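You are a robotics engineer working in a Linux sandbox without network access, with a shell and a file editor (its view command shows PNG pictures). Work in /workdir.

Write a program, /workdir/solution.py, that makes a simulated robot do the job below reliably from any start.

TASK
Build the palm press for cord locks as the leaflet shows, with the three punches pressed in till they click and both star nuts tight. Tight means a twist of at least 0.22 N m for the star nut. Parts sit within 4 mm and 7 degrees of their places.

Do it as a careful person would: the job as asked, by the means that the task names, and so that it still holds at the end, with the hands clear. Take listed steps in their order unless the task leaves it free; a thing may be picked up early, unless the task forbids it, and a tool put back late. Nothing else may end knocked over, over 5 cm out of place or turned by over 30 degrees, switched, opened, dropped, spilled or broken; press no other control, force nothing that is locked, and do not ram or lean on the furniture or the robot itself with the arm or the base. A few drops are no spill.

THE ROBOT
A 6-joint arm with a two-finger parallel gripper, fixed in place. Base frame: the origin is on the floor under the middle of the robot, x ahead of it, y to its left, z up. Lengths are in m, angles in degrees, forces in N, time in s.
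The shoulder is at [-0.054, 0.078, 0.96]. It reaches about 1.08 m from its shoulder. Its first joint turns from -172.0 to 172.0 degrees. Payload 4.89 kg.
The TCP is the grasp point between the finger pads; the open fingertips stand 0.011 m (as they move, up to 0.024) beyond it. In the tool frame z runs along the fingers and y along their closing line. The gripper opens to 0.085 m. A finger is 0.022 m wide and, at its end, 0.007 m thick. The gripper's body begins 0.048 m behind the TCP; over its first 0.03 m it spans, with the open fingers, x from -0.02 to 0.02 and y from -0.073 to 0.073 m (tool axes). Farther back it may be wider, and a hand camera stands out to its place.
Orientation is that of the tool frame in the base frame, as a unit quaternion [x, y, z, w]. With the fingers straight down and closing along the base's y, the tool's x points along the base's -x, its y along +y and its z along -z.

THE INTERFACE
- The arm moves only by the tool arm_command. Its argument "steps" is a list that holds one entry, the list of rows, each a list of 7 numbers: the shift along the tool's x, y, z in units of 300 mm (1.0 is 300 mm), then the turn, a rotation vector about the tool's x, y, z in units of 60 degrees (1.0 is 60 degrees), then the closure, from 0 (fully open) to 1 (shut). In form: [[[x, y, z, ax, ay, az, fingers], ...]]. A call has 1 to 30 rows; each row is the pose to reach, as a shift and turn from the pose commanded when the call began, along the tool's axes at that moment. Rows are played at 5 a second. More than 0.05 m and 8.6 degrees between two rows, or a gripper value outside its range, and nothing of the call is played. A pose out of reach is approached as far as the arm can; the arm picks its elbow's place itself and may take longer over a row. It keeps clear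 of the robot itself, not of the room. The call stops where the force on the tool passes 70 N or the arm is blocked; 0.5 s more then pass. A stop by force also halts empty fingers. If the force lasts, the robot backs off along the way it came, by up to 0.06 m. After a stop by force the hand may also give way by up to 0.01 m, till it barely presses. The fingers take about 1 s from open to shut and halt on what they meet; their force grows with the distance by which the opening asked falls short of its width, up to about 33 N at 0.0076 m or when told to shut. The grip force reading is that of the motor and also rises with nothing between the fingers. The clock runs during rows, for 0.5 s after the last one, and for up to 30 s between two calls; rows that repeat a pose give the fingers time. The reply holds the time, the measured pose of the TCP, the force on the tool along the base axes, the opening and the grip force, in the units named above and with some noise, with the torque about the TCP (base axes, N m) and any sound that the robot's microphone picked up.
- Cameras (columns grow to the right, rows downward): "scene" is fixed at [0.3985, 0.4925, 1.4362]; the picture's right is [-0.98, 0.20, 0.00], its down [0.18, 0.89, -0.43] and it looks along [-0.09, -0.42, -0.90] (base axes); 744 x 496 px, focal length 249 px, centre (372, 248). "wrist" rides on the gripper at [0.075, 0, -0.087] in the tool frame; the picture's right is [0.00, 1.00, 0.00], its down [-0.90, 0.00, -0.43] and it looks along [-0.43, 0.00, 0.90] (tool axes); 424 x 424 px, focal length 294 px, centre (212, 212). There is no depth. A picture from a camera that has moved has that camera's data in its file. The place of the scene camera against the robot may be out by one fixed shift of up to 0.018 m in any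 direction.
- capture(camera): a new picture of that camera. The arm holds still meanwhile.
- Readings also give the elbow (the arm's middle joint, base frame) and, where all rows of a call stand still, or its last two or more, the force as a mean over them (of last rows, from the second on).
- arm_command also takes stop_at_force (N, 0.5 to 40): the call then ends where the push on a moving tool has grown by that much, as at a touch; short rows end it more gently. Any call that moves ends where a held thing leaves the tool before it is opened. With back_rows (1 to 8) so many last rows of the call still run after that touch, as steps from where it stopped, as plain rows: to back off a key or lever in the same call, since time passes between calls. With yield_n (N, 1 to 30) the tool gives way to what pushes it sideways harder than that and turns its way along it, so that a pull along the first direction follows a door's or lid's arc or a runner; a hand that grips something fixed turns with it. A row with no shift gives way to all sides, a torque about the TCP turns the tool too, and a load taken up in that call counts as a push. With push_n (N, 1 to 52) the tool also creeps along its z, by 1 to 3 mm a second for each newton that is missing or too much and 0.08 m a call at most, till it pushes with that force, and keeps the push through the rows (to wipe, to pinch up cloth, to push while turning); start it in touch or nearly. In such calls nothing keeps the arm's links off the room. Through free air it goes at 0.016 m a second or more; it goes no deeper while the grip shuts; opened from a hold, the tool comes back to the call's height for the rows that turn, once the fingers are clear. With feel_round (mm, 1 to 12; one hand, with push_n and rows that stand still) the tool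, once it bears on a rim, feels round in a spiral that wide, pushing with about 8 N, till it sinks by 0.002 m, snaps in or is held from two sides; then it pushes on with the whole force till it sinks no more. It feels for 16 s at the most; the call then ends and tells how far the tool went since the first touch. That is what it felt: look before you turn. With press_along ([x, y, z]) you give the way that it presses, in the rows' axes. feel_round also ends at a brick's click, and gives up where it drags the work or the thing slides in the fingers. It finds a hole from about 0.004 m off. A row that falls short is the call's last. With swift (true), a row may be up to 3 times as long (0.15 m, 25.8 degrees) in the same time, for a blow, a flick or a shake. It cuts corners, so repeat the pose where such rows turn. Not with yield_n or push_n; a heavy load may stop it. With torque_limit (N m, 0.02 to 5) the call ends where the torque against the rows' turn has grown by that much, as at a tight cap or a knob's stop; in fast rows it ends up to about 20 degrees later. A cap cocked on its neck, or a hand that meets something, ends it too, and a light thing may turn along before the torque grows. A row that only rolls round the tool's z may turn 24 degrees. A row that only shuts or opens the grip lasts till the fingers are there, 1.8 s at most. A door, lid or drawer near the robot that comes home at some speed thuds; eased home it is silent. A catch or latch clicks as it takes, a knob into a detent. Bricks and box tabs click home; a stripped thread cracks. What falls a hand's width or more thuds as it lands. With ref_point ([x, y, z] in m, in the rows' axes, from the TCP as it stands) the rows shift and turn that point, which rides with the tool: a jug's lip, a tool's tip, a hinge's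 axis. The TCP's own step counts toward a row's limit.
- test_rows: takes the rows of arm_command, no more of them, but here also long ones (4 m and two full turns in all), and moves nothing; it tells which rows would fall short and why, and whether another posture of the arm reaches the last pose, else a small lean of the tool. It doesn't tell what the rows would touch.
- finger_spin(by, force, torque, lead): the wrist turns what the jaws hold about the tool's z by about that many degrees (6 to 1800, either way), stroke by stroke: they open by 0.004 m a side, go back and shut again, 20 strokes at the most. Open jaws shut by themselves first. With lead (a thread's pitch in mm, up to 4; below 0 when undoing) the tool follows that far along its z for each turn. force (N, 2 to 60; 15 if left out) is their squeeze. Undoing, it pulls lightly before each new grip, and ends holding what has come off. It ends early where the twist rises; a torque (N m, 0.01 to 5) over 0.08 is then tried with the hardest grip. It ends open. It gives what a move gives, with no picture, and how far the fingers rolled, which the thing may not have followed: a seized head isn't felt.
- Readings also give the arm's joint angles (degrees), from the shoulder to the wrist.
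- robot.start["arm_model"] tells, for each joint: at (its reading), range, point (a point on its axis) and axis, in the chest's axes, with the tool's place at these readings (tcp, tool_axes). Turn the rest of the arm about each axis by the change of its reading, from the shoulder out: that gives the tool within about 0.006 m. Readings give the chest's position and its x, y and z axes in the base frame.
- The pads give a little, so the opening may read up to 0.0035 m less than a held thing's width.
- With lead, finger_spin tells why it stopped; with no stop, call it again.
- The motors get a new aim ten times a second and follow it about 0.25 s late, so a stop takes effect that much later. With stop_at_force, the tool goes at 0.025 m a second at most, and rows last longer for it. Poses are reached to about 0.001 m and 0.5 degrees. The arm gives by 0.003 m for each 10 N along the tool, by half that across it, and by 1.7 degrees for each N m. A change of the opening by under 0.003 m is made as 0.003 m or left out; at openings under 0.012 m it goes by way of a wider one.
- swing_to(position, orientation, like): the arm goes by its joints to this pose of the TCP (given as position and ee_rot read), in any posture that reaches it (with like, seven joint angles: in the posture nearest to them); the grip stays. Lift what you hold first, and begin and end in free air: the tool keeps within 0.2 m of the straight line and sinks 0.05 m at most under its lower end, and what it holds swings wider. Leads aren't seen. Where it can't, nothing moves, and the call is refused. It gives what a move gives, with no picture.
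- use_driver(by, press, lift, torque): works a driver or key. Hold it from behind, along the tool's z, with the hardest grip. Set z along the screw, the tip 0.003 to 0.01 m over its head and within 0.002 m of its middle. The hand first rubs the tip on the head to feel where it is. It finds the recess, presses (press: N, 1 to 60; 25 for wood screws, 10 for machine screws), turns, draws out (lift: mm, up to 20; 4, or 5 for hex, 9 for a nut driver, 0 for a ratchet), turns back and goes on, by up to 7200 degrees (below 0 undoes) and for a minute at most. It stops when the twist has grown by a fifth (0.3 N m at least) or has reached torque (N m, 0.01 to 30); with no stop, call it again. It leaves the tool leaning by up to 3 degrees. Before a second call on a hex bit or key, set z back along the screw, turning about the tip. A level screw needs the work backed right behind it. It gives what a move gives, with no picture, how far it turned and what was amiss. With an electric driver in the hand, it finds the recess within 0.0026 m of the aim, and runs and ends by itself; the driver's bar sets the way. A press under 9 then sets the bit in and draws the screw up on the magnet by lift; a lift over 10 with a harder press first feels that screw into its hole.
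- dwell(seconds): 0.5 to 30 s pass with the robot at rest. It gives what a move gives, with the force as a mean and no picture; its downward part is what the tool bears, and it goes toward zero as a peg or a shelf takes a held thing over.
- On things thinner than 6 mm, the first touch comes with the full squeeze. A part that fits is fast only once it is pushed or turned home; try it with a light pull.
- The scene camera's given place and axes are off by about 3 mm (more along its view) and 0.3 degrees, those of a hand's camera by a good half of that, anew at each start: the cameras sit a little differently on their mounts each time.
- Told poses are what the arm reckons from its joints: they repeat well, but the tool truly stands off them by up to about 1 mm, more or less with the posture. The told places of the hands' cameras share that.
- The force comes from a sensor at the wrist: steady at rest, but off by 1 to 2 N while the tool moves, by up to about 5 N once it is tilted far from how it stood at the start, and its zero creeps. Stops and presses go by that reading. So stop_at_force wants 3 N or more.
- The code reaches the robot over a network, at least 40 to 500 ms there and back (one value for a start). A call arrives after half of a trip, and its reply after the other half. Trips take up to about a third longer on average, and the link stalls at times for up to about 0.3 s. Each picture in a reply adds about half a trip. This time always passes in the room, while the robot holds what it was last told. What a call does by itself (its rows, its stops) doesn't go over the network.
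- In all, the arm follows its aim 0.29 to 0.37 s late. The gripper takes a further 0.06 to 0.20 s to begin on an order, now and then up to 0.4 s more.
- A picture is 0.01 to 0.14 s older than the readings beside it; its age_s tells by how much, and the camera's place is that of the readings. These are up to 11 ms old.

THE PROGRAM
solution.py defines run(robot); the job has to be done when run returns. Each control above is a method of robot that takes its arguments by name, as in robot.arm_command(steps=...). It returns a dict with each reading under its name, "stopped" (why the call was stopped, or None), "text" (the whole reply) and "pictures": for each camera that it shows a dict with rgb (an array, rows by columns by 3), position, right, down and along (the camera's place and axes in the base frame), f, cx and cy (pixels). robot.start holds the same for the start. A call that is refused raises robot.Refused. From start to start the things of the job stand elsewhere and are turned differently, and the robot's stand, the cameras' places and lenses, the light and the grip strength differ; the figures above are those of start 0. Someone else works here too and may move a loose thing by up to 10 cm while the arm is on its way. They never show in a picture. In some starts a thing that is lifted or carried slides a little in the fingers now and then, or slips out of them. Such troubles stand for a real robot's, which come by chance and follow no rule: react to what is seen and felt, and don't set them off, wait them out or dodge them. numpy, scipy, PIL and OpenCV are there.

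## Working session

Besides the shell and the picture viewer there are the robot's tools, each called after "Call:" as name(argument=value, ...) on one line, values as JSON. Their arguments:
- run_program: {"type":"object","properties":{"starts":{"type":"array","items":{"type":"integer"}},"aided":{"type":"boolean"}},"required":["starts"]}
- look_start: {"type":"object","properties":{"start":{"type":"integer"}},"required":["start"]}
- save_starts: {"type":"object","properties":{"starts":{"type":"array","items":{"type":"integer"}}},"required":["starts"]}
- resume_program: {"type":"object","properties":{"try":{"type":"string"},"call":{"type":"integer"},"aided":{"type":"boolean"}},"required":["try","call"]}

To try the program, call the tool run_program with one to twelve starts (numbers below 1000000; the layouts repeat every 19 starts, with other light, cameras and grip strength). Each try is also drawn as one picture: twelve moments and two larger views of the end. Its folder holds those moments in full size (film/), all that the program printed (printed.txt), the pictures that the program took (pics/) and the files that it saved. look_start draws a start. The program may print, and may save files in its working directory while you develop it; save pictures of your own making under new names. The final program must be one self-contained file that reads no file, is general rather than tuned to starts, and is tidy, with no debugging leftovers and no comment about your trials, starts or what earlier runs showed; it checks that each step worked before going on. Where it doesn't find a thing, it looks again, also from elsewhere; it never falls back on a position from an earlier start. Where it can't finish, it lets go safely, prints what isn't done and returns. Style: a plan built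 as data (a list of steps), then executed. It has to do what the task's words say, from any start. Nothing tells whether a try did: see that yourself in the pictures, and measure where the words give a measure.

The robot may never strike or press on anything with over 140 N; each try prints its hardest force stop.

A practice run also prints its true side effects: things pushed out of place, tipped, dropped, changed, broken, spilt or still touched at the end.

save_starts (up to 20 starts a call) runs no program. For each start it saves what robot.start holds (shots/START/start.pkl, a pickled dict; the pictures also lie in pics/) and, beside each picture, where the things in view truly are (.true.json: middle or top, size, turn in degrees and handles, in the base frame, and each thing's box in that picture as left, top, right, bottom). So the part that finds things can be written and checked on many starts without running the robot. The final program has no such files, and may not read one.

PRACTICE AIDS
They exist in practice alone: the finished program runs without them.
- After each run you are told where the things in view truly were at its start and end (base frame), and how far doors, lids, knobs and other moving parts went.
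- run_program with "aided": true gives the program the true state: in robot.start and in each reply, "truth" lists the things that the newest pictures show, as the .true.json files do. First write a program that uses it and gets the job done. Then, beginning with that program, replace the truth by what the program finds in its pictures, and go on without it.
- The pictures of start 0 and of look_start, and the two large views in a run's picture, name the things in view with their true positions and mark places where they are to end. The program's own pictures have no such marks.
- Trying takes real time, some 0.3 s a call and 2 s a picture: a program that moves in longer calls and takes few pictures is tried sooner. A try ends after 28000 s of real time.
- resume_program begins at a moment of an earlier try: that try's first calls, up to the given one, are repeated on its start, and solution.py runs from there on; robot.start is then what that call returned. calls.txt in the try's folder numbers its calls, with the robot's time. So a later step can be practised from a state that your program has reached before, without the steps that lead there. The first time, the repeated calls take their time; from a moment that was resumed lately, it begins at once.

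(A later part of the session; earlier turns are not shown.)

```bash
cd /workdir && ls && wc -l src/* && cat src/70_watch.py
```

```text
__pycache__
build.sh
dev
pics
runs
shots
solution.py
src
start0
view
    34 src/00_head.py
   251 src/10_geometry.py
   115 src/20_camera.py
   166 src/30_fit.py
   123 src/40_arm.py
   156 src/50_scene.py
   146 src/55_find.py
   394 src/60_plan.py
   200 src/70_watch.py
   368 src/80_build.py
  1953 total


# ---------------------------------------------------------------- looking

# Where to look for the board: the bearing from the robot, and the hand's roll.
OVERVIEWS = ((20, -20), (20, 60), (8, 20), (45, 20), (30, -60), (70, 0))
# Where to look for the parts: along the board, away from the robot, and the hand's roll.
STATIONS = ((330, -70, 0), (110, -70, 80), (-110, -70, -80), (-330, -70, 0),
            (-330, 130, -30), (-110, 130, 30), (110, 130, -30), (330, 130, 30))
# How high above the table a part that has fallen may lie.
HEIGHTS = (20, 55, 90, 132)
FAIR_MERIT, SURE_MERIT = .3, .42
PRESS_STIFFNESS = np.diag([3, 3, 3, 4e5, 4e5, 1e4])
FIRMLY_HELD = np.diag([1, 1, 80, 1e5, 2e5, 3e4])
LOOSELY_HELD = np.diag([1, 1, 1, 1e5, 1e3, 3e4])


class Unfinished(Exception):
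    """The job cannot go on."""


class Watcher:
    """Takes the pictures and keeps the scene true to them."""

    def __init__(self, arm):
        self.arm, self.camera = arm, Camera()
        self.lens = inverse(arm.tool) @ camera_pose(arm.reading['pictures']['wrist'])
        self.scene = self.planner = None
        self.surveys, self.followed = 0, []

    def shoot(self):
        arm = self.arm
        picture = arm.robot.capture(camera='wrist')['pictures']['wrist']
        return View(picture, camera_pose(picture) @ inverse(self.lens), arm.opening, self.camera)

    def go(self, goal, but=(), load=None):
        """Travels to a tool pose and comes to rest there. Tells why it was stopped, if it was."""
        arm = self.arm
        opening = max(arm.opening, FULL_OPENING * (1 - arm.closure))
        route = self.planner.route if load is None else self.planner.low_route
        return arm.play([*route(arm.aim, goal, opening, but, load), goal, goal])

    def look(self, target, distance, **wishes):
        """A list with the best view of a point, empty if there is none to be had."""
        goal = self.planner.viewpoint(target, distance, self.lens, self.arm.aim, self.arm.opening, **wishes)
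        if goal is None:
            return []
        self.go(goal)
        return [self.shoot()]

    def look_around(self, target, distance, leans, but=()):
        """Views of a point from well apart, each leaning from the vertical by one of the level vectors."""
        views, eye = [], carry(self.arm.tool, self.lens[None, :3, 3])[0]
        for lean in sorted(leans, key=lambda lean: lean @ (target - eye)):
            views += self.look(target, distance, toward=Z + lean, apart=[view.eye - target for view in views], but=but)
        return views

    def find_work(self):
        """Finds the board, learns how the camera sits, and finds the parts."""
        arm, views = self.arm, []
        for bearing, roll in OVERVIEWS:
            target = turn(Z, bearing) @ [720, 0, USUAL_TABLE]
            goal = aimed(turn(Z, bearing + roll) @ DOWN, self.lens, target, 600)
            arm.play([*arm.kinematics.sweep(arm.aim, goal, 44, 7.5), goal])
            views.append(self.shoot())
            self.scene = scene = find_board(views) if len(views) > 1 else None
            if scene:
                break
        else:
            raise Unfinished('the board with the press base is nowhere in sight')
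        self.planner = Planner(scene, arm.kinematics)
        scene.carve(views)
        near = self.survey()
        calibrate([(thing.shape, thing.pose) for thing in scene.things()], near, self.camera.mount, (5, 4, 3, 2, 1.5, 1) * 3)
        scene.board.pose = levelled(scene.base.pose)
        views += near
        scene.carve(views)
        near += self.close_views(scene.base, .8 * scene.base.pose[:3, 1])
        self.take_stock(views, scene.centre, 520)
        calibrate([(thing.shape, thing.pose) for thing in scene.things() if thing.merit > .5], near, self.camera.mount)
        scene.base.pose, scene.rack.pose, scene.board.pose = map(levelled, (scene.base.pose, scene.rack.pose, scene.base.pose))
        self.take_stock(views, scene.centre, 520)
        scene.carve(views)

    def survey(self):
        """Views that cover the board and its surroundings, each time from other directions."""
        centre, across = self.scene.centre, self.scene.board.pose[:3, 1]
        outward = across * np.sign(across @ (centre - self.arm.kinematics.origin))
        toward = Z + .45 * (self.surveys > 0) * turn(Z, 110 * self.surveys) @ outward
        self.surveys += 1
        return [view for along, away, roll in STATIONS for view in self.look(
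            centre + along * np.cross(Z, outward) + away * outward, 360, toward=toward, facing=turn(Z, roll) @ -outward)]

    def take_stock(self, views, centre, span, heights=(20,)):
        """Checks the loose parts that the views show and looks for the missing ones. Gives points that hint at more."""
        scene = self.scene
        for part in scene.loose():
            near = nearest_views(views, part.middle)
            if len(near) > 1 and np.linalg.norm(part.middle - centre) < 1.5 * span:
                self.update(part, near, LEAST_MERIT, thorough=len(near) < 3)
        return find_parts(scene.missing(), views, scene, centre, span, heights) if scene.missing() else []

    def update(self, part, views, least, thorough=True):
        """Fits a part anew, and forgets it if the views do not show it there."""
        fresh = refit(part, views, self.scene, thorough) if views else Thing(part.kind, part.pose, 0)
        part.pose, part.merit = fresh.pose, fresh.merit
        if part.merit < least:
            self.scene.parts.remove(part)
        return part.merit >= least

    def search(self, point):
        """Takes stock around a point."""
        point = np.r_[point[:2], self.scene.table + 20]
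        views = self.look_around(point, 300, .4 * turn(Z, np.arange(3) * 120 + 70 * self.surveys) @ X)
        self.take_stock(views, point, 170, HEIGHTS)

    def search_all(self, kind):
        """Takes stock of the whole table, then follows up new hints till a part of a kind turns up."""
        count = len(self.followed)
        for hint in self.take_stock(self.survey(), self.scene.centre, 600, HEIGHTS):
            if self.scene.loose(kind) or len(self.followed) > count + 2:
                break
            if all(np.linalg.norm((hint - point)[:2]) > 60 for point in self.followed[-12:]):
                self.followed.append(hint)
                self.search(hint)

    def close_views(self, part, lean):
        """Two views of a part from opposite sides."""
        return self.look_around(part.middle, 150 + 1.2 * part.shape.reach, (lean, -lean), [part])

    def examine(self, part):
        """Looks closely at a loose part, at both its ends if it lies, and from more sides if in doubt or if a grip on
        it has failed. Tells whether it is there."""
        lying = abs(part.axis[2]) < .8 and part.kind not in BARS
        lean = .6 * unit(part.axis * [1, 1, 0] if lying else np.cross(Z, part.middle - self.arm.kinematics.origin))
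        part.views, expected = self.close_views(part, lean), part.middle
        if self.update(part, part.views, .15) and (part.merit < SURE_MERIT or part.misses):
            part.views += self.close_views(part, np.cross(Z, lean))
            self.update(part, part.views, FAIR_MERIT)
        if part not in self.scene.parts:
            self.scene.phantoms.append(expected)
        return part in self.scene.parts

    def confirm(self, part):
        """Takes a last look at a part from above it. Tells whether it still lies there."""
        view, screens = self.shoot(), self.scene.screens([part])
        poses = refine(part.shape, part.pose[None], [*part.views, view], (1.5, 1, 1), screens=screens)
        share, _, painted = judge(part.shape, poses, [view], screens=screens)
        part.pose, part.views = poses[0], []
        tilt = angle(part.axis, Z)
        for steady in (0, 180, *LYING_TILTS[part.kind]):
            if abs(tilt - steady) < 4.5 and part.kind not in BARS:
                part.pose = pose(turn(np.cross(Z, part.axis), steady - tilt) @ part.pose[:3, :3], part.middle)
        return share[0] * min(1, .25 + painted[0]) > .2

    def in_hand(self, part, grip, view):
        """The pose of the held part in the tool frame. It is taken to have slid only where the view clearly says so."""
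        axes = np.kron(np.eye(2), view.tool[:3, :3])
        options = {'held': True, 'screens': self.scene.screens([part])}

        def fit(guesses, stiffness):
            poses = view.tool @ guesses
            for reaches, keep in (((3, 2), 10), ((1.5, 1, 1, 1), 1)):
                poses = refine(part.shape, poses, [view], reaches, axes @ stiffness @ axes.T, **options)
                share, evidence, painted = judge(part.shape, poses, [view], **options)
                order = np.argsort(-evidence * (.25 + painted))[:keep]
                poses, share = poses[order], share[order]
            return inverse(view.tool) @ poses[0], share[0]

        firm, firm_share = fit(grip[None], FIRMLY_HELD)
        if firm_share > min(.6, .75 * part.merit):
            return firm
        slides = np.array([pose(turn(Y, pitch), [x, 0, z]) for pitch in range(-60, 61, 10)
                           for x, z in itertools.product(range(-12, 13, 4), repeat=2)])
        pivot = pose(p=Z * (fingertip(self.arm.opening) - 6))
        loose, loose_share = fit(pivot @ slides @ inverse(pivot) @ grip, LOOSELY_HELD)
        outlines = view.project(carry(view.tool @ np.array([firm, loose]), part.shape.creases))
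        distinct = np.linalg.norm(outlines[0] - outlines[1], axis=-1).mean() > 2.5
        return loose if distinct and loose_share > max(firm_share + .13, .4) else firm

    def locate(self, guide, views, but=()):
        """The pose of a piece of the press as these views have it, so that the arm's own error drops out."""
        screens = [(thing.shape, thing.pose) for thing in self.scene.things([guide, *but])
                   if np.linalg.norm(thing.middle - self.scene.base.middle) < 220]
        return refine(guide.shape, guide.pose[None], views, (2.5, 2, 1.5, 1, 1), PRESS_STIFFNESS, screens=screens)[0]

    def follow_base(self, views, but=()):
        """Keeps up with the base, should it have been nudged."""
        self.scene.move_press(self.locate(self.scene.base, views, but))

    def check_base(self):
        """Finds the base anew after a mishap, which may have pushed it well aside."""
        base = self.scene.base
        views = self.look_around(base.middle + Z * 40, 320, .5 * np.array([X, Y, -unit(X + Y)]), self.scene.things())
        if len(views) > 1:
            guesses = base.pose @ pose(turn(Z, np.arange(-24, 25, 8))[:, None], grid(np.zeros(3), 30, 15).reshape(-1, 3))
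            poses = refine(base.shape, guesses.reshape(-1, 4, 4), views, (10, 8, 6, 4, 3, 2), np.diag([0, 0, 1e3, 1e8, 1e8, 0]))
            poses = np.array([base.pose, *poses])
            self.scene.move_press(poses[judge(base.shape, poses, views)[1].argmax()])
            self.follow_base(views)
```

```bash
cd /workdir && cat src/30_fit.py && cat dev/tcal.py && cat dev/see.py && cat build.sh
```

```text
# ---------------------------------------------------------------- fitting shapes to pictures

class Sighting:
    """The outline of a shape at several poses, and the edges that lie near it in one view.

    Edges behind the screens, which are (shape, pose) pairs, are left out. A held part is in front of the fingers.
    """

    def __init__(self, shape, poses, view, screens=(), held=False):
        self.shape, self.view = shape, view
        self.eyes = carry(inverse(poses), view.eye[None])[:, 0]
        self.points, self.steps, self.shown = shape.outline(self.eyes)
        self.usable, self.screens = view.whole if held else view.past_hand, screens
        self.shown &= self.unscreened(carry(poses, self.points))

    def unscreened(self, points):
        view = self.view
        clear = view.read(self.usable, view.project(points)) > .5
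        middle = points.mean((0, 1))
        size = np.linalg.norm(points - middle, axis=-1).max()
        for shape, T in self.screens:
            line = middle + unit(view.eye - middle) * np.arange(0, 150, 6)[:, None]
            near = shape.distance(carry(inverse(T), line)) < size + 4
            if near.any():
                depths = np.arange(max(6 * near.argmax() - 6, 2), 150 - 6 * near[::-1].argmax() + 6, 4.)
                probes = points[:, :, None] + unit(view.eye - points)[:, :, None] * depths[:, None]
                clear &= shape.distance(carry(inverse(T), probes).astype(np.float32)).min(-1) > -.2
        return clear

    def match(self, poses, reach):
        """Finds the best edge within reach (mm) across each outline point."""
        view, frame = self.view, self.view.frame
        self.world = carry(poses, self.points)
        q = (self.world - frame[:3, 3]) @ frame[:3, :3]
        q[..., 2] = np.maximum(q[..., 2], 5)
        pixels = view.project(self.world)
        run = view.project(carry(poses, self.points + .1 * self.steps)) - pixels
        normal = unit(run)[..., ::-1] * [1, -1]
        self.scale = view.f / np.median(q[..., 2])
        self.length = self.shown * np.linalg.norm(run, axis=-1) * 10 / self.scale
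        self.reach = max(reach * self.scale, 1.5)
        stride = max(.5, self.reach / 8)
        offsets = stride * np.arange(-np.ceil(self.reach / stride) - 2, np.ceil(self.reach / stride) + 3)
        seen = self.length > 0
        profile = view.read(view.image, pixels[seen][:, None] + normal[seen][:, None] * offsets[:, None])
        rise = np.sqrt(((profile[:, 2:] - profile[:, :-2]) ** 2).sum(-1)) / max(1, 2 * stride) ** .5
        before, here, after = rise[:, :-2], rise[:, 1:-1], rise[:, 2:]
        merit = ((here >= before) & (here > after)) * np.minimum(here, 30) * np.exp(
            -1.5 * (offsets[2:-2] / self.reach) ** 2)
        at = np.arange(len(merit)), merit.argmax(1)
        apex = .5 * (before[at] - after[at]) / np.minimum(before[at] - 2 * here[at] + after[at], -1e-6)
        self.miss, self.strength = np.zeros(seen.shape), np.zeros(seen.shape)
        self.miss[seen] = offsets[2:-2][at[1]] + stride * np.clip(apex, -.5, .5)
        self.strength[seen] = np.clip((here[at] - 3.5) / 12, 0, 1) * (merit[at] > 0)
        pull = np.concatenate([normal, -(normal * q[..., :2]).sum(-1, keepdims=True) / q[..., 2:]], -1)
        self.pull = (pull * view.f / q[..., 2:]) @ frame[:3, :3].T
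        self.weight = self.length * self.strength / (1 + (self.miss / (.45 * self.reach)) ** 2) ** 2 / 2.6
        return self

    def slopes(self, pivots):
        """How each miss changes with a shift, and with a turn about the pivots."""
        return np.concatenate([self.pull, np.cross(self.world - pivots[..., None, :], self.pull)], -1)

    def agreement(self):
        """The length of outline that lies on an edge, the length that lies near one, and the length in sight."""
        widths = max(.7, .45 * self.scale), max(1.3, 1.1 * self.scale)
        return *((self.length * self.strength * np.exp(-.5 * (self.miss / w) ** 2)).sum(1) for w in widths), self.length.sum(1)

    def colouring(self, poses):
        """The area of skin that has the right paint, and the area in sight."""
        shape, view = self.shape, self.view
        keep = slice(None, None, max(1, len(shape.skin) // 160) | 1)
        skin = np.broadcast_to(shape.skin[keep], (len(poses),) + shape.skin[keep].shape)
        facing = (unit(self.eyes[:, None] - skin) * shape.normals[keep]).sum(-1)
        world = carry(poses, skin)
        area = np.maximum(facing - .15, 0) * shape.in_sight(skin, self.eyes) * self.unscreened(world)
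        odds, pixels = np.zeros(area.shape), view.project(world)
        for paint in set(shape.paints):
            which = shape.paints[keep] == paint
            odds[:, which] = view.read(view.paint[paint], pixels[:, which]) / 255
        return (area * odds).sum(1), area.sum(1)


def scan(shape, poses, views, reach=(12, 12, 18), **options):
    """Tries each pose at all shifts within reach. Gives it at its best shift, with the length of outline on edges."""
    cell, slack = 1.5, int(np.linalg.norm(reach) / 2 + 2)
    shifts = cell * np.array(list(itertools.product(*(range(-int(r / cell), int(r / cell) + 1) for r in reach))))
    middle, fit = poses[:, :3, 3].mean(0), 0
    for view in views:
        s = Sighting(shape, poses, view, **options)
        origin, scale = view.project(middle), cell * view.f / ((middle - view.eye) @ view.frame[:3, 2])
        spots = (view.project(carry(poses, s.points)) - origin) / scale
        runs = ((view.project(carry(poses, s.points + .1 * s.steps)) - origin) / scale - spots)[s.shown] * 10 * cell
        spots = np.round(spots[s.shown]).astype(int)
        half = int(abs(spots).max(initial=0))
        pixels = origin + scale / 2 * grid(np.zeros(3), 2 * (half + slack), 1)[..., :2]
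        along_u, along_v = np.gradient(view.read(view.image, pixels), axis=(0, 1))
        edges = np.stack([(along_v ** 2 - along_u ** 2).sum(-1), -2 * (along_u * along_v).sum(-1)], -1)
        edges *= view.read(s.usable, pixels)[..., None] / (np.linalg.norm(edges, axis=-1, keepdims=True) + 25)
        edges = cv2.GaussianBlur(edges, (0, 0), 1.2)[::2, ::2]
        windows = np.lib.stride_tricks.sliding_window_view(edges, (2 * slack + 1,) * 2, (0, 1))
        cells, column = np.unique((spots + half) @ [2 * half + 1, 1], return_inverse=True)
        windows = windows[cells // (2 * half + 1), cells % (2 * half + 1)].reshape(len(cells), 2, (2 * slack + 1) ** 2)
        wanted = (runs @ [1, 1j]) ** 2 / (np.linalg.norm(runs, axis=1) + 1e-9)
        response = sum(sparse.csr_matrix((weights, (np.nonzero(s.shown)[0], column)), (len(poses), len(cells)))
                       @ windows[:, k] for k, weights in enumerate((wanted.real, wanted.imag)))
        response -= .15 * np.bincount(np.nonzero(s.shown)[0], abs(wanted), len(poses))[:, None]
        offsets = np.clip(np.round((view.project(middle + shifts) - origin) / scale), -slack, slack).astype(int)
        fit = fit + response.astype(np.float32)[:, (offsets + slack) @ [2 * slack + 1, 1]]
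    return shifted(poses, shifts[fit.argmax(1)]), fit.max(1)


def nudged(poses, step):
    return pose(spun(step[..., 3:]) @ poses[..., :3, :3], poses[..., :3, 3] + step[..., :3])


def refine(shape, poses, views, reaches, stiffness=None, **options):
    """Moves each pose till the shape's outline lies on the views' edges. Stiffness (6 x 6) ties it to its start."""
    moved = np.zeros((len(poses), 6))
    stiffness = np.zeros((6, 6)) if stiffness is None else stiffness
    damping = np.diag([.3, .3, .3, 60, 60, 60])
    for count, reach in enumerate(reaches):
        if count % 2 == 0:
            sightings = [Sighting(shape, poses, view, **options) for view in views]
        normal, drive = stiffness + damping, -moved @ stiffness
        for s in sightings:
            slopes = s.match(poses, reach).slopes(poses[:, :3, 3])
            weighted = np.swapaxes(slopes * s.weight[..., None], 1, 2)
            normal, drive = normal + weighted @ slopes, drive + (weighted @ s.miss[..., None])[..., 0]
        step = np.linalg.solve(normal, drive[..., None])[..., 0]
        poses, moved = nudged(poses, step), moved + step
    return poses


def judge(shape, poses, views, **options):
    """For each pose: the share of its outline on edges, the weight of evidence, the share of skin in the right paint."""
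    sightings = [Sighting(shape, poses, view, **options).match(poses, 1.5) for view in views]
    on_edge, near_edge, length = sum(np.array(s.agreement()) for s in sightings)
    painted, area = sum(np.array(s.colouring(poses)) for s in sightings)
    return on_edge / (length + 10), np.maximum(on_edge + 2 * near_edge - .8 * length, 0), painted / (area + 1)


def calibrate(things, views, mount, reaches=(3, 2, 1.5, 1, 1, 1)):
    """Fits the camera's mount along with the things [shape, pose], changing both in place."""
    error = np.r_[mount[:3, 3], Rotation.from_matrix(mount[:3, :3]).as_rotvec()]
    prior = np.diag([.5] * 3 + [1e5] * 3)
    for reach in reaches:
        size = 6 * len(things) + 6
        normal, drive = np.diag(np.tile([.3, .3, .3, 60, 60, 60], len(things) + 1)), np.zeros(size)
        normal[-6:, -6:] += prior
        drive[-6:] -= prior @ error
        for (k, (shape, T)), view in itertools.product(enumerate(things), views):
            if view.shows(carry(T, shape.creases[::8])).mean() > .25:
                s = Sighting(shape, T[None], view).match(T[None], reach)
                by_camera = (s.slopes(view.eye)[0].reshape(-1, 2, 3) @ view.frame[:3, :3]).reshape(-1, 6)
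                slopes = np.c_[s.slopes(T[:3, 3])[0], -by_camera]
                columns = np.r_[6 * k:6 * k + 6, size - 6:size]
                normal[np.ix_(columns, columns)] += slopes.T @ (slopes * s.weight[0, :, None])
                drive[columns] += slopes.T @ (s.weight[0] * s.miss[0])
        step = np.linalg.solve(normal, drive).reshape(-1, 6)
        for (_, T), own in zip(things, step):
            T[:] = nudged(T, own)
        error += step[-1]
        mount[:] = pose(spun(error[3:]), error[:3])
from see import *
def survey(run):
    R=Run(run); first=min(int(f[-8:-4]) for f in glob.glob(R.d+'/state*.pkl')); calls=[c for c in R.V if c<=first]
    R.cam.mount=np.eye(4); vs=[R.view(c) for c in calls]; return R,vs[:-10],vs[-10:-2],vs[-2:],first
def show(m): return np.r_[m[:3,3],np.degrees(Rotation.from_matrix(m[:3,:3]).as_rotvec())]
if __name__=='__main__':
    R,far,near,close,first=survey(sys.argv[1]); sc=find_board(far); print(len(far),sc.base.middle,sc.rack.middle,sc.base.axis)
    for k in range(4):
        calibrate([(t.shape,t.pose) for t in sc.things()],near,R.cam.mount,(5,4,3,2,1.5,1)); print(show(R.cam.mount),sc.base.middle,sc.rack.middle,[judge(t.shape,t.pose[None],near)[0] for t in sc.things()])
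    for k in range(3):
        calibrate([(t.shape,t.pose) for t in sc.things()],near,R.cam.mount,(12,10,8,6,5,4,3,2,1.5,1)); print(show(R.cam.mount),sc.base.middle,sc.rack.middle,[judge(t.shape,t.pose[None],near)[0] for t in sc.things()])
"""see.py RUN call[:kindfilter] ... -> view/a.png : crops with the fitted outlines"""
from lib import *
def records(run):
    out=[]
    with open(rundir(run)+'/fits.pkl','rb') as f:
        try:
            while True: out.append(pickle.load(f))
        except EOFError: return out
def rundir(run): return min(glob.glob(f'/workdir/runs/{run}*'),key=len)
class Run:
    def __init__(s,run):
        s.d=rundir(run); s.rec=records(run); s.cam=Camera(); s.V={r[1]:r for r in s.rec if r[0]=='view'}; s.cam.mount=list(s.V.values())[-1][4]
        st=sorted(glob.glob(s.d+'/state*.pkl'))
        if st: s.cam.hues_seen=pickle.load(open(st[-1],'rb'))['hues'].astype(float)
    def view(s,call):
        f=sorted(glob.glob(f'{s.d}/pics/*_wrist.png'),key=lambda x:int(os.path.basename(x).split('_')[0]))[-len(s.V):][list(s.V).index(call)]
        v=View(load(f),s.V[call][2],s.V[call][3],s.cam); v.call=call; return v
    def scene(s,call):
        st=pickle.load(open([f for f in sorted(glob.glob(s.d+'/state*.pkl')) if int(f[-8:-4])<=call][-1],'rb'))
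        sc=Scene(Thing('board',st['board']),Thing('rack',st['rack'],built=True),Thing('base',st['base'],built=True)); sc.parts=[Thing(*p) for p in st['parts']]
        sc.on_table,sc.bulky,sc.clutter=pickle.load(open(s.d+'/maps.pkl','rb')); sc.clutter=sc.clutter.astype(np.float32); return sc
if __name__=='__main__':
    R=Run(sys.argv[1]); ims=[]
    for a in sys.argv[2:]:
        call,*mode=a.split(':'); call=int(call); v=R.view(call); recs=[r for r in R.rec if r[0]!='view' and call in r[3]]
        if mode==['p']: ims.append(cv2.resize(painted(v),(400,400))); continue
        if mode==['r']: ims.append(cv2.resize(plain(v),(400,400))); continue
        small=[r for r in recs if r[0]!='locate']
        if mode or not small: im=overlay(v,[(r[1],r[2]) for r in recs],None,212,400,True)
        else:
            r=small[-1]; P=r[2][:3,3]; im=overlay(v,[(r[1],r[2]) for r in recs],P,min(212,v.f*(SHAPES[r[1]].reach+14)/np.linalg.norm(P-v.eye)),400,True)
        ims.append(cv2.putText(im,a,(5,15),0,.5,(255,255,0),1))
    sheet(ims,min(len(ims),3),'/workdir/view/a.png')
#!/bin/bash
# usage: build.sh [extra dev files...]  -> solution.py
cd /workdir; cat src/*.py "$@" > solution.py; python3 -m py_compile solution.py && wc -l solution.py
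```

```bash
cd /workdir && cat src/55_find.py && cat src/50_scene.py && cat dev/lib.py && cat dev/tbias.py
```

```text
# ---------------------------------------------------------------- finding things

USUAL_TABLE = 750.
LEAST_MERIT = .22


def blobs(odds, against, points, shape):
    """The places (contrast, point, yaw) where a shape's slab, or else a disc, has most odds and least against it around."""
    step = points[1, 0, 0] - points[0, 0, 0]
    half = shape.slab[:2] if shape.slab else (shape.radius,)
    rim = 12 + max(half) / 12
    around = grid(np.zeros(3), step * np.ceil((np.linalg.norm(half) + rim) / step), step)
    yaws = np.arange(0, 180, 6. if shape.slab else 180.)
    contrast = []
    for yaw in yaws:
        local = abs(around @ turn(Z, yaw))
        gap = outside(local[..., 0] - half[0], local[..., 1] - half[1]) if shape.slab else np.hypot(
            local[..., 0], local[..., 1]) - shape.radius
        inner, outer = gap < 0, (gap > 4) & (gap < rim)
        contrast.append(cv2.filter2D(odds, -1, inner / inner.sum()) - cv2.filter2D(against, -1, outer / outer.sum()))
    best, which = np.max(contrast, 0), np.argmax(contrast, 0)
    tops = np.argwhere((best == ndimage.maximum_filter(best, 2 * int(min(half) / step * .6) + 1)) & (best > .05))
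    return sorted(((best[i, j], points[i, j], yaws[which[i, j]]) for i, j in tops), key=lambda top: -top[0])[:40]


def attitudes(kind, yaw=0):
    """Rotations that cover all the ways in which a part may lie."""
    if kind in BARS:
        angles = [(yaw + more, pitch, roll) for more in (-2.4, -.8, .8, 2.4) for pitch in range(-40, 41, 4)
                  for roll in ((-44, -22, -11, 0, 11, 22, 44, 90) if abs(pitch) < 5 else (0,))]
        return Rotation.from_euler('ZYX', angles, degrees=True).as_matrix()
    step = 11.25 if kind == 'rod' else 22.5
    tilts = np.arange(0, 91 if kind in (*REVERSIBLE, 'rod') else 181, step)
    angles = [(bearing, tilt, spin - bearing) for tilt in tilts for spin in ((0, 20, 40) if kind == 'nut' else (0,))
              for bearing in spread(0, 360, .7 * step / (np.sin(np.radians(tilt)) + 1e-3))]
    return Rotation.from_euler('ZYZ', angles, degrees=True).as_matrix()


def nearest_views(views, point, count=4):
    return sorted((view for view in views if view.shows(point)), key=lambda view: np.linalg.norm(view.eye - point))[:count]


def at_rest(shape, poses, scene, but, slack):
    """How likely (0 to 1) a part is to lie so: it must touch something, and should not be about to topple."""
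    skin = carry(poses, np.r_[shape.skin[::3], shape.creases])
    gaps = scene.distance(skin, but)
    least = gaps.min(1)
    spans = (skin - poses[:, None, :3, 3]) @ (turn(Z, np.arange(0, 360, 45)) @ X).T
    overhang = -np.where((gaps < least[:, None] + 2)[..., None], spans, -99).max(1).min(1)
    return np.interp(overhang, [1, 9], [1, .7]) / (1 + (np.maximum(abs(least) - 1, 0) / slack) ** 2)


def best_fit(kind, guesses, views, scene, but=(), thorough=False):
    """Refines guesses at a part's pose, and gives the one that goes best with the views and rests on something."""
    shape = SHAPES[kind]
    screens = scene.screens(but)
    poses, fit = scan(shape, guesses, views, screens=screens)
    order = np.argsort(-fit)
    poses = np.r_[poses[order[:40]], guesses[order[:30 if kind in BARS else 120]]] if thorough else poses[order[:12]]
    for reaches, keep in (((2.5, 2, 1.5), 8 if thorough else 3), ((1.5, 1, 1, 1), 1)):
        poses = refine(shape, poses, views, reaches, screens=screens)
        share, evidence, painted = judge(shape, poses, views, screens=screens)
        likely = np.minimum(1, .25 + painted) * at_rest(shape, poses, scene, but, 4 * reaches[-1])
        best = np.argsort(-evidence * likely)[:keep]
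        poses, merit = poses[best], (share * likely)[best]
    if kind in REVERSIBLE and poses[0, 2, 2] < 0:
        poses = poses @ pose(turn(X, 180))
    return Thing(kind, poses[0], merit[0])


def refit(part, views, scene, thorough=True):
    """The best fit of a part's kind about where the part is thought to be."""
    shape = part.shape
    turns = attitudes(part.kind, np.degrees(np.arctan2(part.pose[1, 0], part.pose[0, 0])))
    guesses = pose(turns, carry(part.pose, shape.mark[None]) - turns @ shape.mark)
    fit = best_fit(part.kind, guesses, views, scene, [part], thorough)
    if part.kind in BARS and fit.merit < .55:
        slid = best_fit(part.kind, part.pose @ pose(p=X * np.arange(-120, 121, 6)[:, None]), views, scene, [part])
        return max(fit, slid, key=lambda option: option.merit)
    return fit


def overlap(a, b):
    """The share of the smaller thing's skin that lies well inside the other."""
    a, b = sorted((a, b), key=lambda thing: thing.shape.reach)
    inside = b.shape.distance(carry(inverse(b.pose), a.skin), solid=not b.shape.slab) < -1
    return max(inside.mean(), float(np.linalg.norm(a.middle - b.middle) < 7))


def find_parts(wanted, views, scene, centre, span, heights=(20,)):
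    """Looks in a square of the table for the wanted numbers of parts, and adds those it finds to the scene.

    Gives the points, the likeliest first, that have the paint of a part that is still wanted.
    """
    maps = [(points, gather(views, points)) for points in (
        grid([*centre[:2], scene.table + height], span, 4) for height in (*heights, *[84] * ('rod' in wanted)))]
    found, hints = [], []
    for kind, count in wanted.items():
        shape = SHAPES[kind]
        places = []
        for points, odds in maps if kind == 'rod' else maps[:len(heights)]:
            own = odds[PAINTS.index(shape.paint)] * scene.over_table(points)
            ground = np.maximum(odds[:2].sum(0), nearest(scene.things(), points) < 8)
            against = .6 * own + .4 * (1 - np.minimum(ground, 1))
            places += blobs(own * (1 - .6 * scene.crowded(points) * (kind not in BARS)), against, points, shape)
        places = [place for place in sorted(places, key=lambda place: -place[0])
                  if all(part.distance(place[1]) > 3 for part in scene.parts if part.shape.paint == shape.paint)]
        hints += [(contrast, point, kind) for contrast, point, _ in places]
        places = places[:(2 + count + 4 * (shape.paint in ('black', 'brass'))) * (1 if kind in BARS else 2)]
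        for _, point, yaw in places:
            near = nearest_views(views, point)
            if len(near) > 1:
                turns = attitudes(kind, yaw)
                part = best_fit(kind, pose(turns, point - turns @ shape.mark), near, scene)
                part.merit *= 1 - .4 * scene.crowded(part.skin).mean() * (kind not in BARS)
                part.merit *= .8 ** sum(np.linalg.norm(part.middle - spot) < 15 for spot in scene.phantoms[-12:])
                found.append(part)
    wanted = dict(wanted)
    for part in sorted(found, key=lambda part: -part.merit):
        if part.merit > LEAST_MERIT and wanted[part.kind] and all(overlap(part, other) < .08 for other in scene.parts):
            scene.parts.append(part)
            wanted[part.kind] -= 1
    return [point for _, point, kind in sorted(hints, key=lambda hint: -hint[0])
            if wanted[kind] and all(part.distance(point) > 3 for part in scene.parts)]


def find_board(views):
    """Finds the board as a patch that is not table, then the base in its middle and the rack at one end."""
    points = grid([600, 0, USUAL_TABLE + BOARD_THICKNESS], 900, 10)
    seen = np.any([view.shows(points) for view in views], 0)
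    odds = np.where(seen, 1 - gather(views, points)[PAINTS.index('table')], .5)
    for _, point, yaw in blobs(odds, odds, points, SHAPES['board'])[:3]:
        ray = (point - views[0].eye) / (point - views[0].eye)[2]
        guesses = np.array([pose(turn(Z, yaw), point + ray * rise) for rise in range(-60, 61, 15)])
        level = np.diag([0, 0, 0, 1e8, 1e8, 0])
        boards = refine(SHAPES['board'], guesses, views, (30, 20, 12, 8, 5, 3), level)
        bases = refine(SHAPES['base'], boards, views, (8, 5, 3, 2), level)
        share = judge(SHAPES['base'], bases, views)[0]
        if share.max() > .3:
            base = bases[share.argmax()]
            ways = np.array([base, base @ pose(turn(Z, 180))])
            racks = refine(SHAPES['rack'], ways @ RACK_ON_BOARD, views, (6, 4, 3, 2), level + np.diag([0, 0, 99, 0, 0, 0]))
            way = judge(SHAPES['rack'], racks, views)[0].argmax()
            return Scene(Thing('board', ways[way].copy()), Thing('rack', racks[way], built=True), Thing('base', ways[way], built=True))


# ---------------------------------------------------------------- the scene

KIT = {'ram': 1, 'bridge': 1, 'rod': 1, 'spring': 2, 'cup': 3, 'collar': 2, 'bush': 2, 'nut': 2, 'punch': 3}
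BARS = ('ram', 'bridge')
REVERSIBLE = ('collar', 'spring', 'ram', 'bridge')
RACK_ON_BOARD = pose(p=(-245, -70, 0))
# The arm keeps out of the corner of the room behind this point of the board's frame, where a door stands open.
DOOR_CORNER = np.array([-510, 370, 0])


@dataclass(eq=False)
class Thing:
    kind: str
    pose: np.ndarray
    merit: float = 1.
    built: bool = False
    views: list = field(default_factory=list)
    misses: list = field(default_factory=list)

    @property
    def shape(self):
        return SHAPES[self.kind]

    @property
    def middle(self):
        return self.pose[:3, 3]

    @property
    def axis(self):
        return self.pose[:3, 2]

    @property
    def skin(self):
        return carry(self.pose, self.shape.skin)

    def distance(self, points, within=25):
        """The distance of points from the thing, or `within` where they are clearly farther."""
        corners = carry(self.pose, self.shape.corners)
        low, high = corners.min(0) - within, corners.max(0) + within
        result = np.full(points.shape[:-1], within, np.float32)
        near = np.logical_and.reduce([(points[..., k] > low[k]) & (points[..., k] < high[k]) for k in range(3)])
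        if near.any():
            result[near] = self.shape.distance(carry(inverse(self.pose).astype(np.float32), points[near]))
        return result


def nearest(things, points, radii=0.):
    """The gap between balls and the nearest of the things, up to 20 mm."""
    within = 20 + np.max(radii)
    low, high = np.array([(points[..., k].min(), points[..., k].max()) for k in range(3)]).T
    gap = np.full(points.shape[:-1], within, np.float32)
    for thing in things:
        if np.linalg.norm(thing.middle.clip(low, high) - thing.middle) < thing.shape.reach + within:
            gap = np.minimum(gap, thing.distance(points, within))
    return np.minimum(gap - radii, 20)


class Scene:
    """The board with its rack and base, the parts that were found, and the room that other things take."""

    CELL = 8.
    SPAN = 640.

    def __init__(self, board, rack, base):
        self.board, self.rack, self.base = board, rack, base
        self.parts, self.phantoms = [], []
        self.on_table = self.bulky = self.clutter = None

    @property
    def centre(self):
        return self.board.middle - Z * BOARD_THICKNESS

    @property
    def table(self):
        return self.centre[2]

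    def things(self, but=()):
        return [thing for thing in (self.rack, self.base, *self.parts) if thing not in but]

    def loose(self, kind=None):
        return [part for part in self.parts if not part.built and kind in (None, part.kind)]

    def missing(self):
        """How many parts of each kind are not accounted for."""
        counts = {kind: count - sum(part.kind == kind for part in self.parts) for kind, count in KIT.items()}
        return {kind: count for kind, count in counts.items() if count}

    def move_press(self, seen):
        """Slides the base over the board to where it was seen, with all that is built on it."""
        motion = shifted(levelled(seen), Z * (self.base.middle[2] - seen[2, 3])) @ inverse(self.base.pose)
        for thing in (self.base, *(part for part in self.parts if part.built)):
            thing.pose = motion @ thing.pose

    def screens(self, but=()):
        return [(thing.shape, thing.pose) for thing in self.things(but) if thing.built]

    def ground(self, points, radii=0.):
        """The gap between balls and the table or the board."""
        return np.minimum(points[..., 2] - radii - self.table, nearest([self.board], points, radii))

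    def door_distance(self, points):
        local = carry(inverse(self.board.pose), points) - DOOR_CORNER
        return outside(local[..., 0], -local[..., 1])

    def distance(self, points, but=()):
        return np.minimum(self.ground(points), nearest(self.things(but), points))

    def _cells(self, points):
        cells = np.round((points - self.centre + [self.SPAN, self.SPAN, 0]) / self.CELL).astype(int)
        return tuple(np.moveaxis(np.clip(cells, 0, np.array(self.clutter.shape) - 1), -1, 0))

    def clutter_distance(self, points):
        above = np.maximum(points[..., 2] - self.table - self.CELL * self.clutter.shape[2], 0)
        return np.maximum(self.clutter[self._cells(points)], np.where(above > 0, above, -np.inf))

    def over_table(self, points):
        return self.on_table[self._cells(points)[:2]]

    def crowded(self, points):
        """Whether points lie over something much larger than a part."""
        return self.bulky[self._cells(points)[:2]]

    def carve(self, views):
        """Maps the other things: what stands where no view sees through to the table or the board."""
        ground = grid(self.centre, self.SPAN, self.CELL)
        levels = np.arange(40) * self.CELL
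        clear = np.zeros(ground.shape[:2] + levels.shape, bool)
        for view in views:
            bare = ((view.paint[0] > 128) | (view.paint[1] > 128)) * view.past_hand
            bare = cv2.erode(bare, np.ones((3, 3)))
            for k, level in enumerate(levels[levels < view.eye[2] - self.table - 40]):
                clear[..., k] |= view.read(bare, view.project(ground + Z * (level + 2))) > 0
        green = gather(views, ground)[PAINTS.index('table')] > .6
        patches, count = ndimage.label(ndimage.binary_opening(green, iterations=2))
        green = np.isin(patches, np.nonzero(np.bincount(patches.ravel())[1:] > 150)[0] + 1)
        hull = cv2.convexHull(np.argwhere(green)[:, ::-1].astype(np.int32))
        self.on_table = cv2.fillConvexPoly(np.zeros(green.shape, np.uint8), hull, 1) > 0
        known = np.min([nearest([self.board, *self.things()], ground + Z * level) for level in (8, 22)], 0) < 12
        taken = ndimage.binary_opening(~clear[..., 0] & self.on_table & ~known, np.ones((3, 3)))
        self.bulky = ndimage.binary_dilation(ndimage.binary_opening(taken, np.ones((8, 8))))
        solid = np.logical_and.accumulate(~clear, -1) & taken[..., None]
        solid[0, 0, -1] = True
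        beyond, within = (ndimage.distance_transform_edt(cells).astype(np.float32) for cells in (~solid, solid))
        self.clutter = self.CELL * (beyond - within + solid - .5)


def gather(views, points):
    """For each paint, its mean odds at the points over the views that show them."""
    total, weight = 0, 1e-3
    for view in views:
        pixels = view.project(points)
        share = view.read(view.trust, pixels) * np.float32(300 / (view.eye[2] - points[0, 0, 2])) ** 2
        total, weight = total + share * np.array([view.read(layer, pixels) for layer in view.paint]), weight + share
    return (total / weight / 255).astype(np.float32)
import glob, pickle, json, sys, time, os
for _f in sorted(glob.glob('/workdir/src/*.py')): exec(compile(open(_f).read(),_f,'exec'))
sys.path.insert(0,'/workdir/dev')
from u import load, sheet
np.set_printoptions(suppress=True,precision=2,linewidth=170)
NAME={'nest cup':'cup','stop collar':'collar','die spring':'spring','guide bush':'bush','punch':'punch','star nut':'nut','red ram bar':'ram','blue bridge':'bridge','push rod':'rod','press base':'base'}
BASE={0:(680,300),1:(780,300),2:(630,300),3:(730,200),4:(630,250),5:(680,250),6:(680,300),7:(730,200),8:(680,300),9:(630,250),10:(630,250),11:(580,300),12:(680,250),13:(730,300),14:(730,300),15:(580,250),16:(730,200),17:(630,300),18:(730,250)}
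def dataset(s,mount=None):
    d=sorted(glob.glob(f'/workdir/runs/00[7-9]_start{s}'))[-1]; log=pickle.load(open(d+'/log.pkl','rb'))
    f=[x for x in sorted(glob.glob(d+'/pics/*wrist.png')) if '/000_' not in x]; truth={}; views=[]; cam=Camera(); cam.mount=mount=np.eye(4) if mount is None else mount
    for l,x in zip(log,f):
        r=l['reading']; views.append(View(load(x),pose(Rotation.from_quat(r['ee_rot']).as_matrix(),np.array(r['position'])*1000),r['opening']*1000,cam))
        for t in l['truth']: truth[(t['name'],tuple(t['centre']))]=t
    return views,list(truth.values()),mount
def overlay(v,things,P=None,h=40,s=320,held=False):
    u0,v0=v.project(np.array(P,float)) if P is not None else (212,212); k=s/(2*h)
    im=cv2.warpAffine(255*(v.image/255)**(1/.7),np.array([[1/k,0,u0-h],[0,1/k,v0-h]]),(s,s),flags=cv2.INTER_CUBIC|cv2.WARP_INVERSE_MAP).clip(0,255).astype(np.uint8)
    for kd,T in things:
        g=Sighting(SHAPES[kd],T[None],v,held=held)
        for a in (v.project(carry(T,g.points[0][g.shown[0]]))-[u0-h,v0-h])*k:
            if abs(a).max()<2000: cv2.circle(im,(int(a[0]*4),int(a[1]*4)),3,(255,0,255),-1,16,2)
    return im

PAL=np.array([(200,160,110),(40,90,70),(120,140,170),(255,255,255),(255,230,0),(0,255,0),(255,130,0),(0,0,0),(255,0,255),(255,0,0),(0,60,255)],np.uint8)
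def plain(v): return (255*(v.image/255)**(1/.7)).clip(0,255).astype(np.uint8)
def painted(v): return PAL[v.paint.argmax(0)]//(2-v.past_hand[...,None])
from see import *
import re
for d in sorted(sum((glob.glob(f'/workdir/runs/{p}_start*') for p in sys.argv[1:]),[])):
    R=Run(os.path.basename(d)); out=[]; call=None
    for l in open(d+'/log.txt'):
        m=re.match(r'\[(\d+)\]  in hand',l)
        if m: call=int(m[1])
        m=re.search(r'lower True.*calls (\d+) lean (\d+) end \[(.*?)\].*hits \[(.*)\]',l)
        if m and int(m[2])<5:
            kind=[r[1] for r in R.rec if r[0]=='held' and r[3]==[call]][0]; T=R.V[call][2]; e=np.array(m[3].split(),float)*[1,1,0]@T[:3,:3]; n=len(m[4].split(','))
            if kind in('cup','nut','bridge'): out.append(f'{kind[0]}{"*"*(n>1)}{e[0]:+.1f},{e[1]:+.1f}@{np.degrees(np.arctan2(T[1,0],T[0,0])):.0f}' if n>1 else kind[0])
    print(os.path.basename(d),' '.join(out))
```

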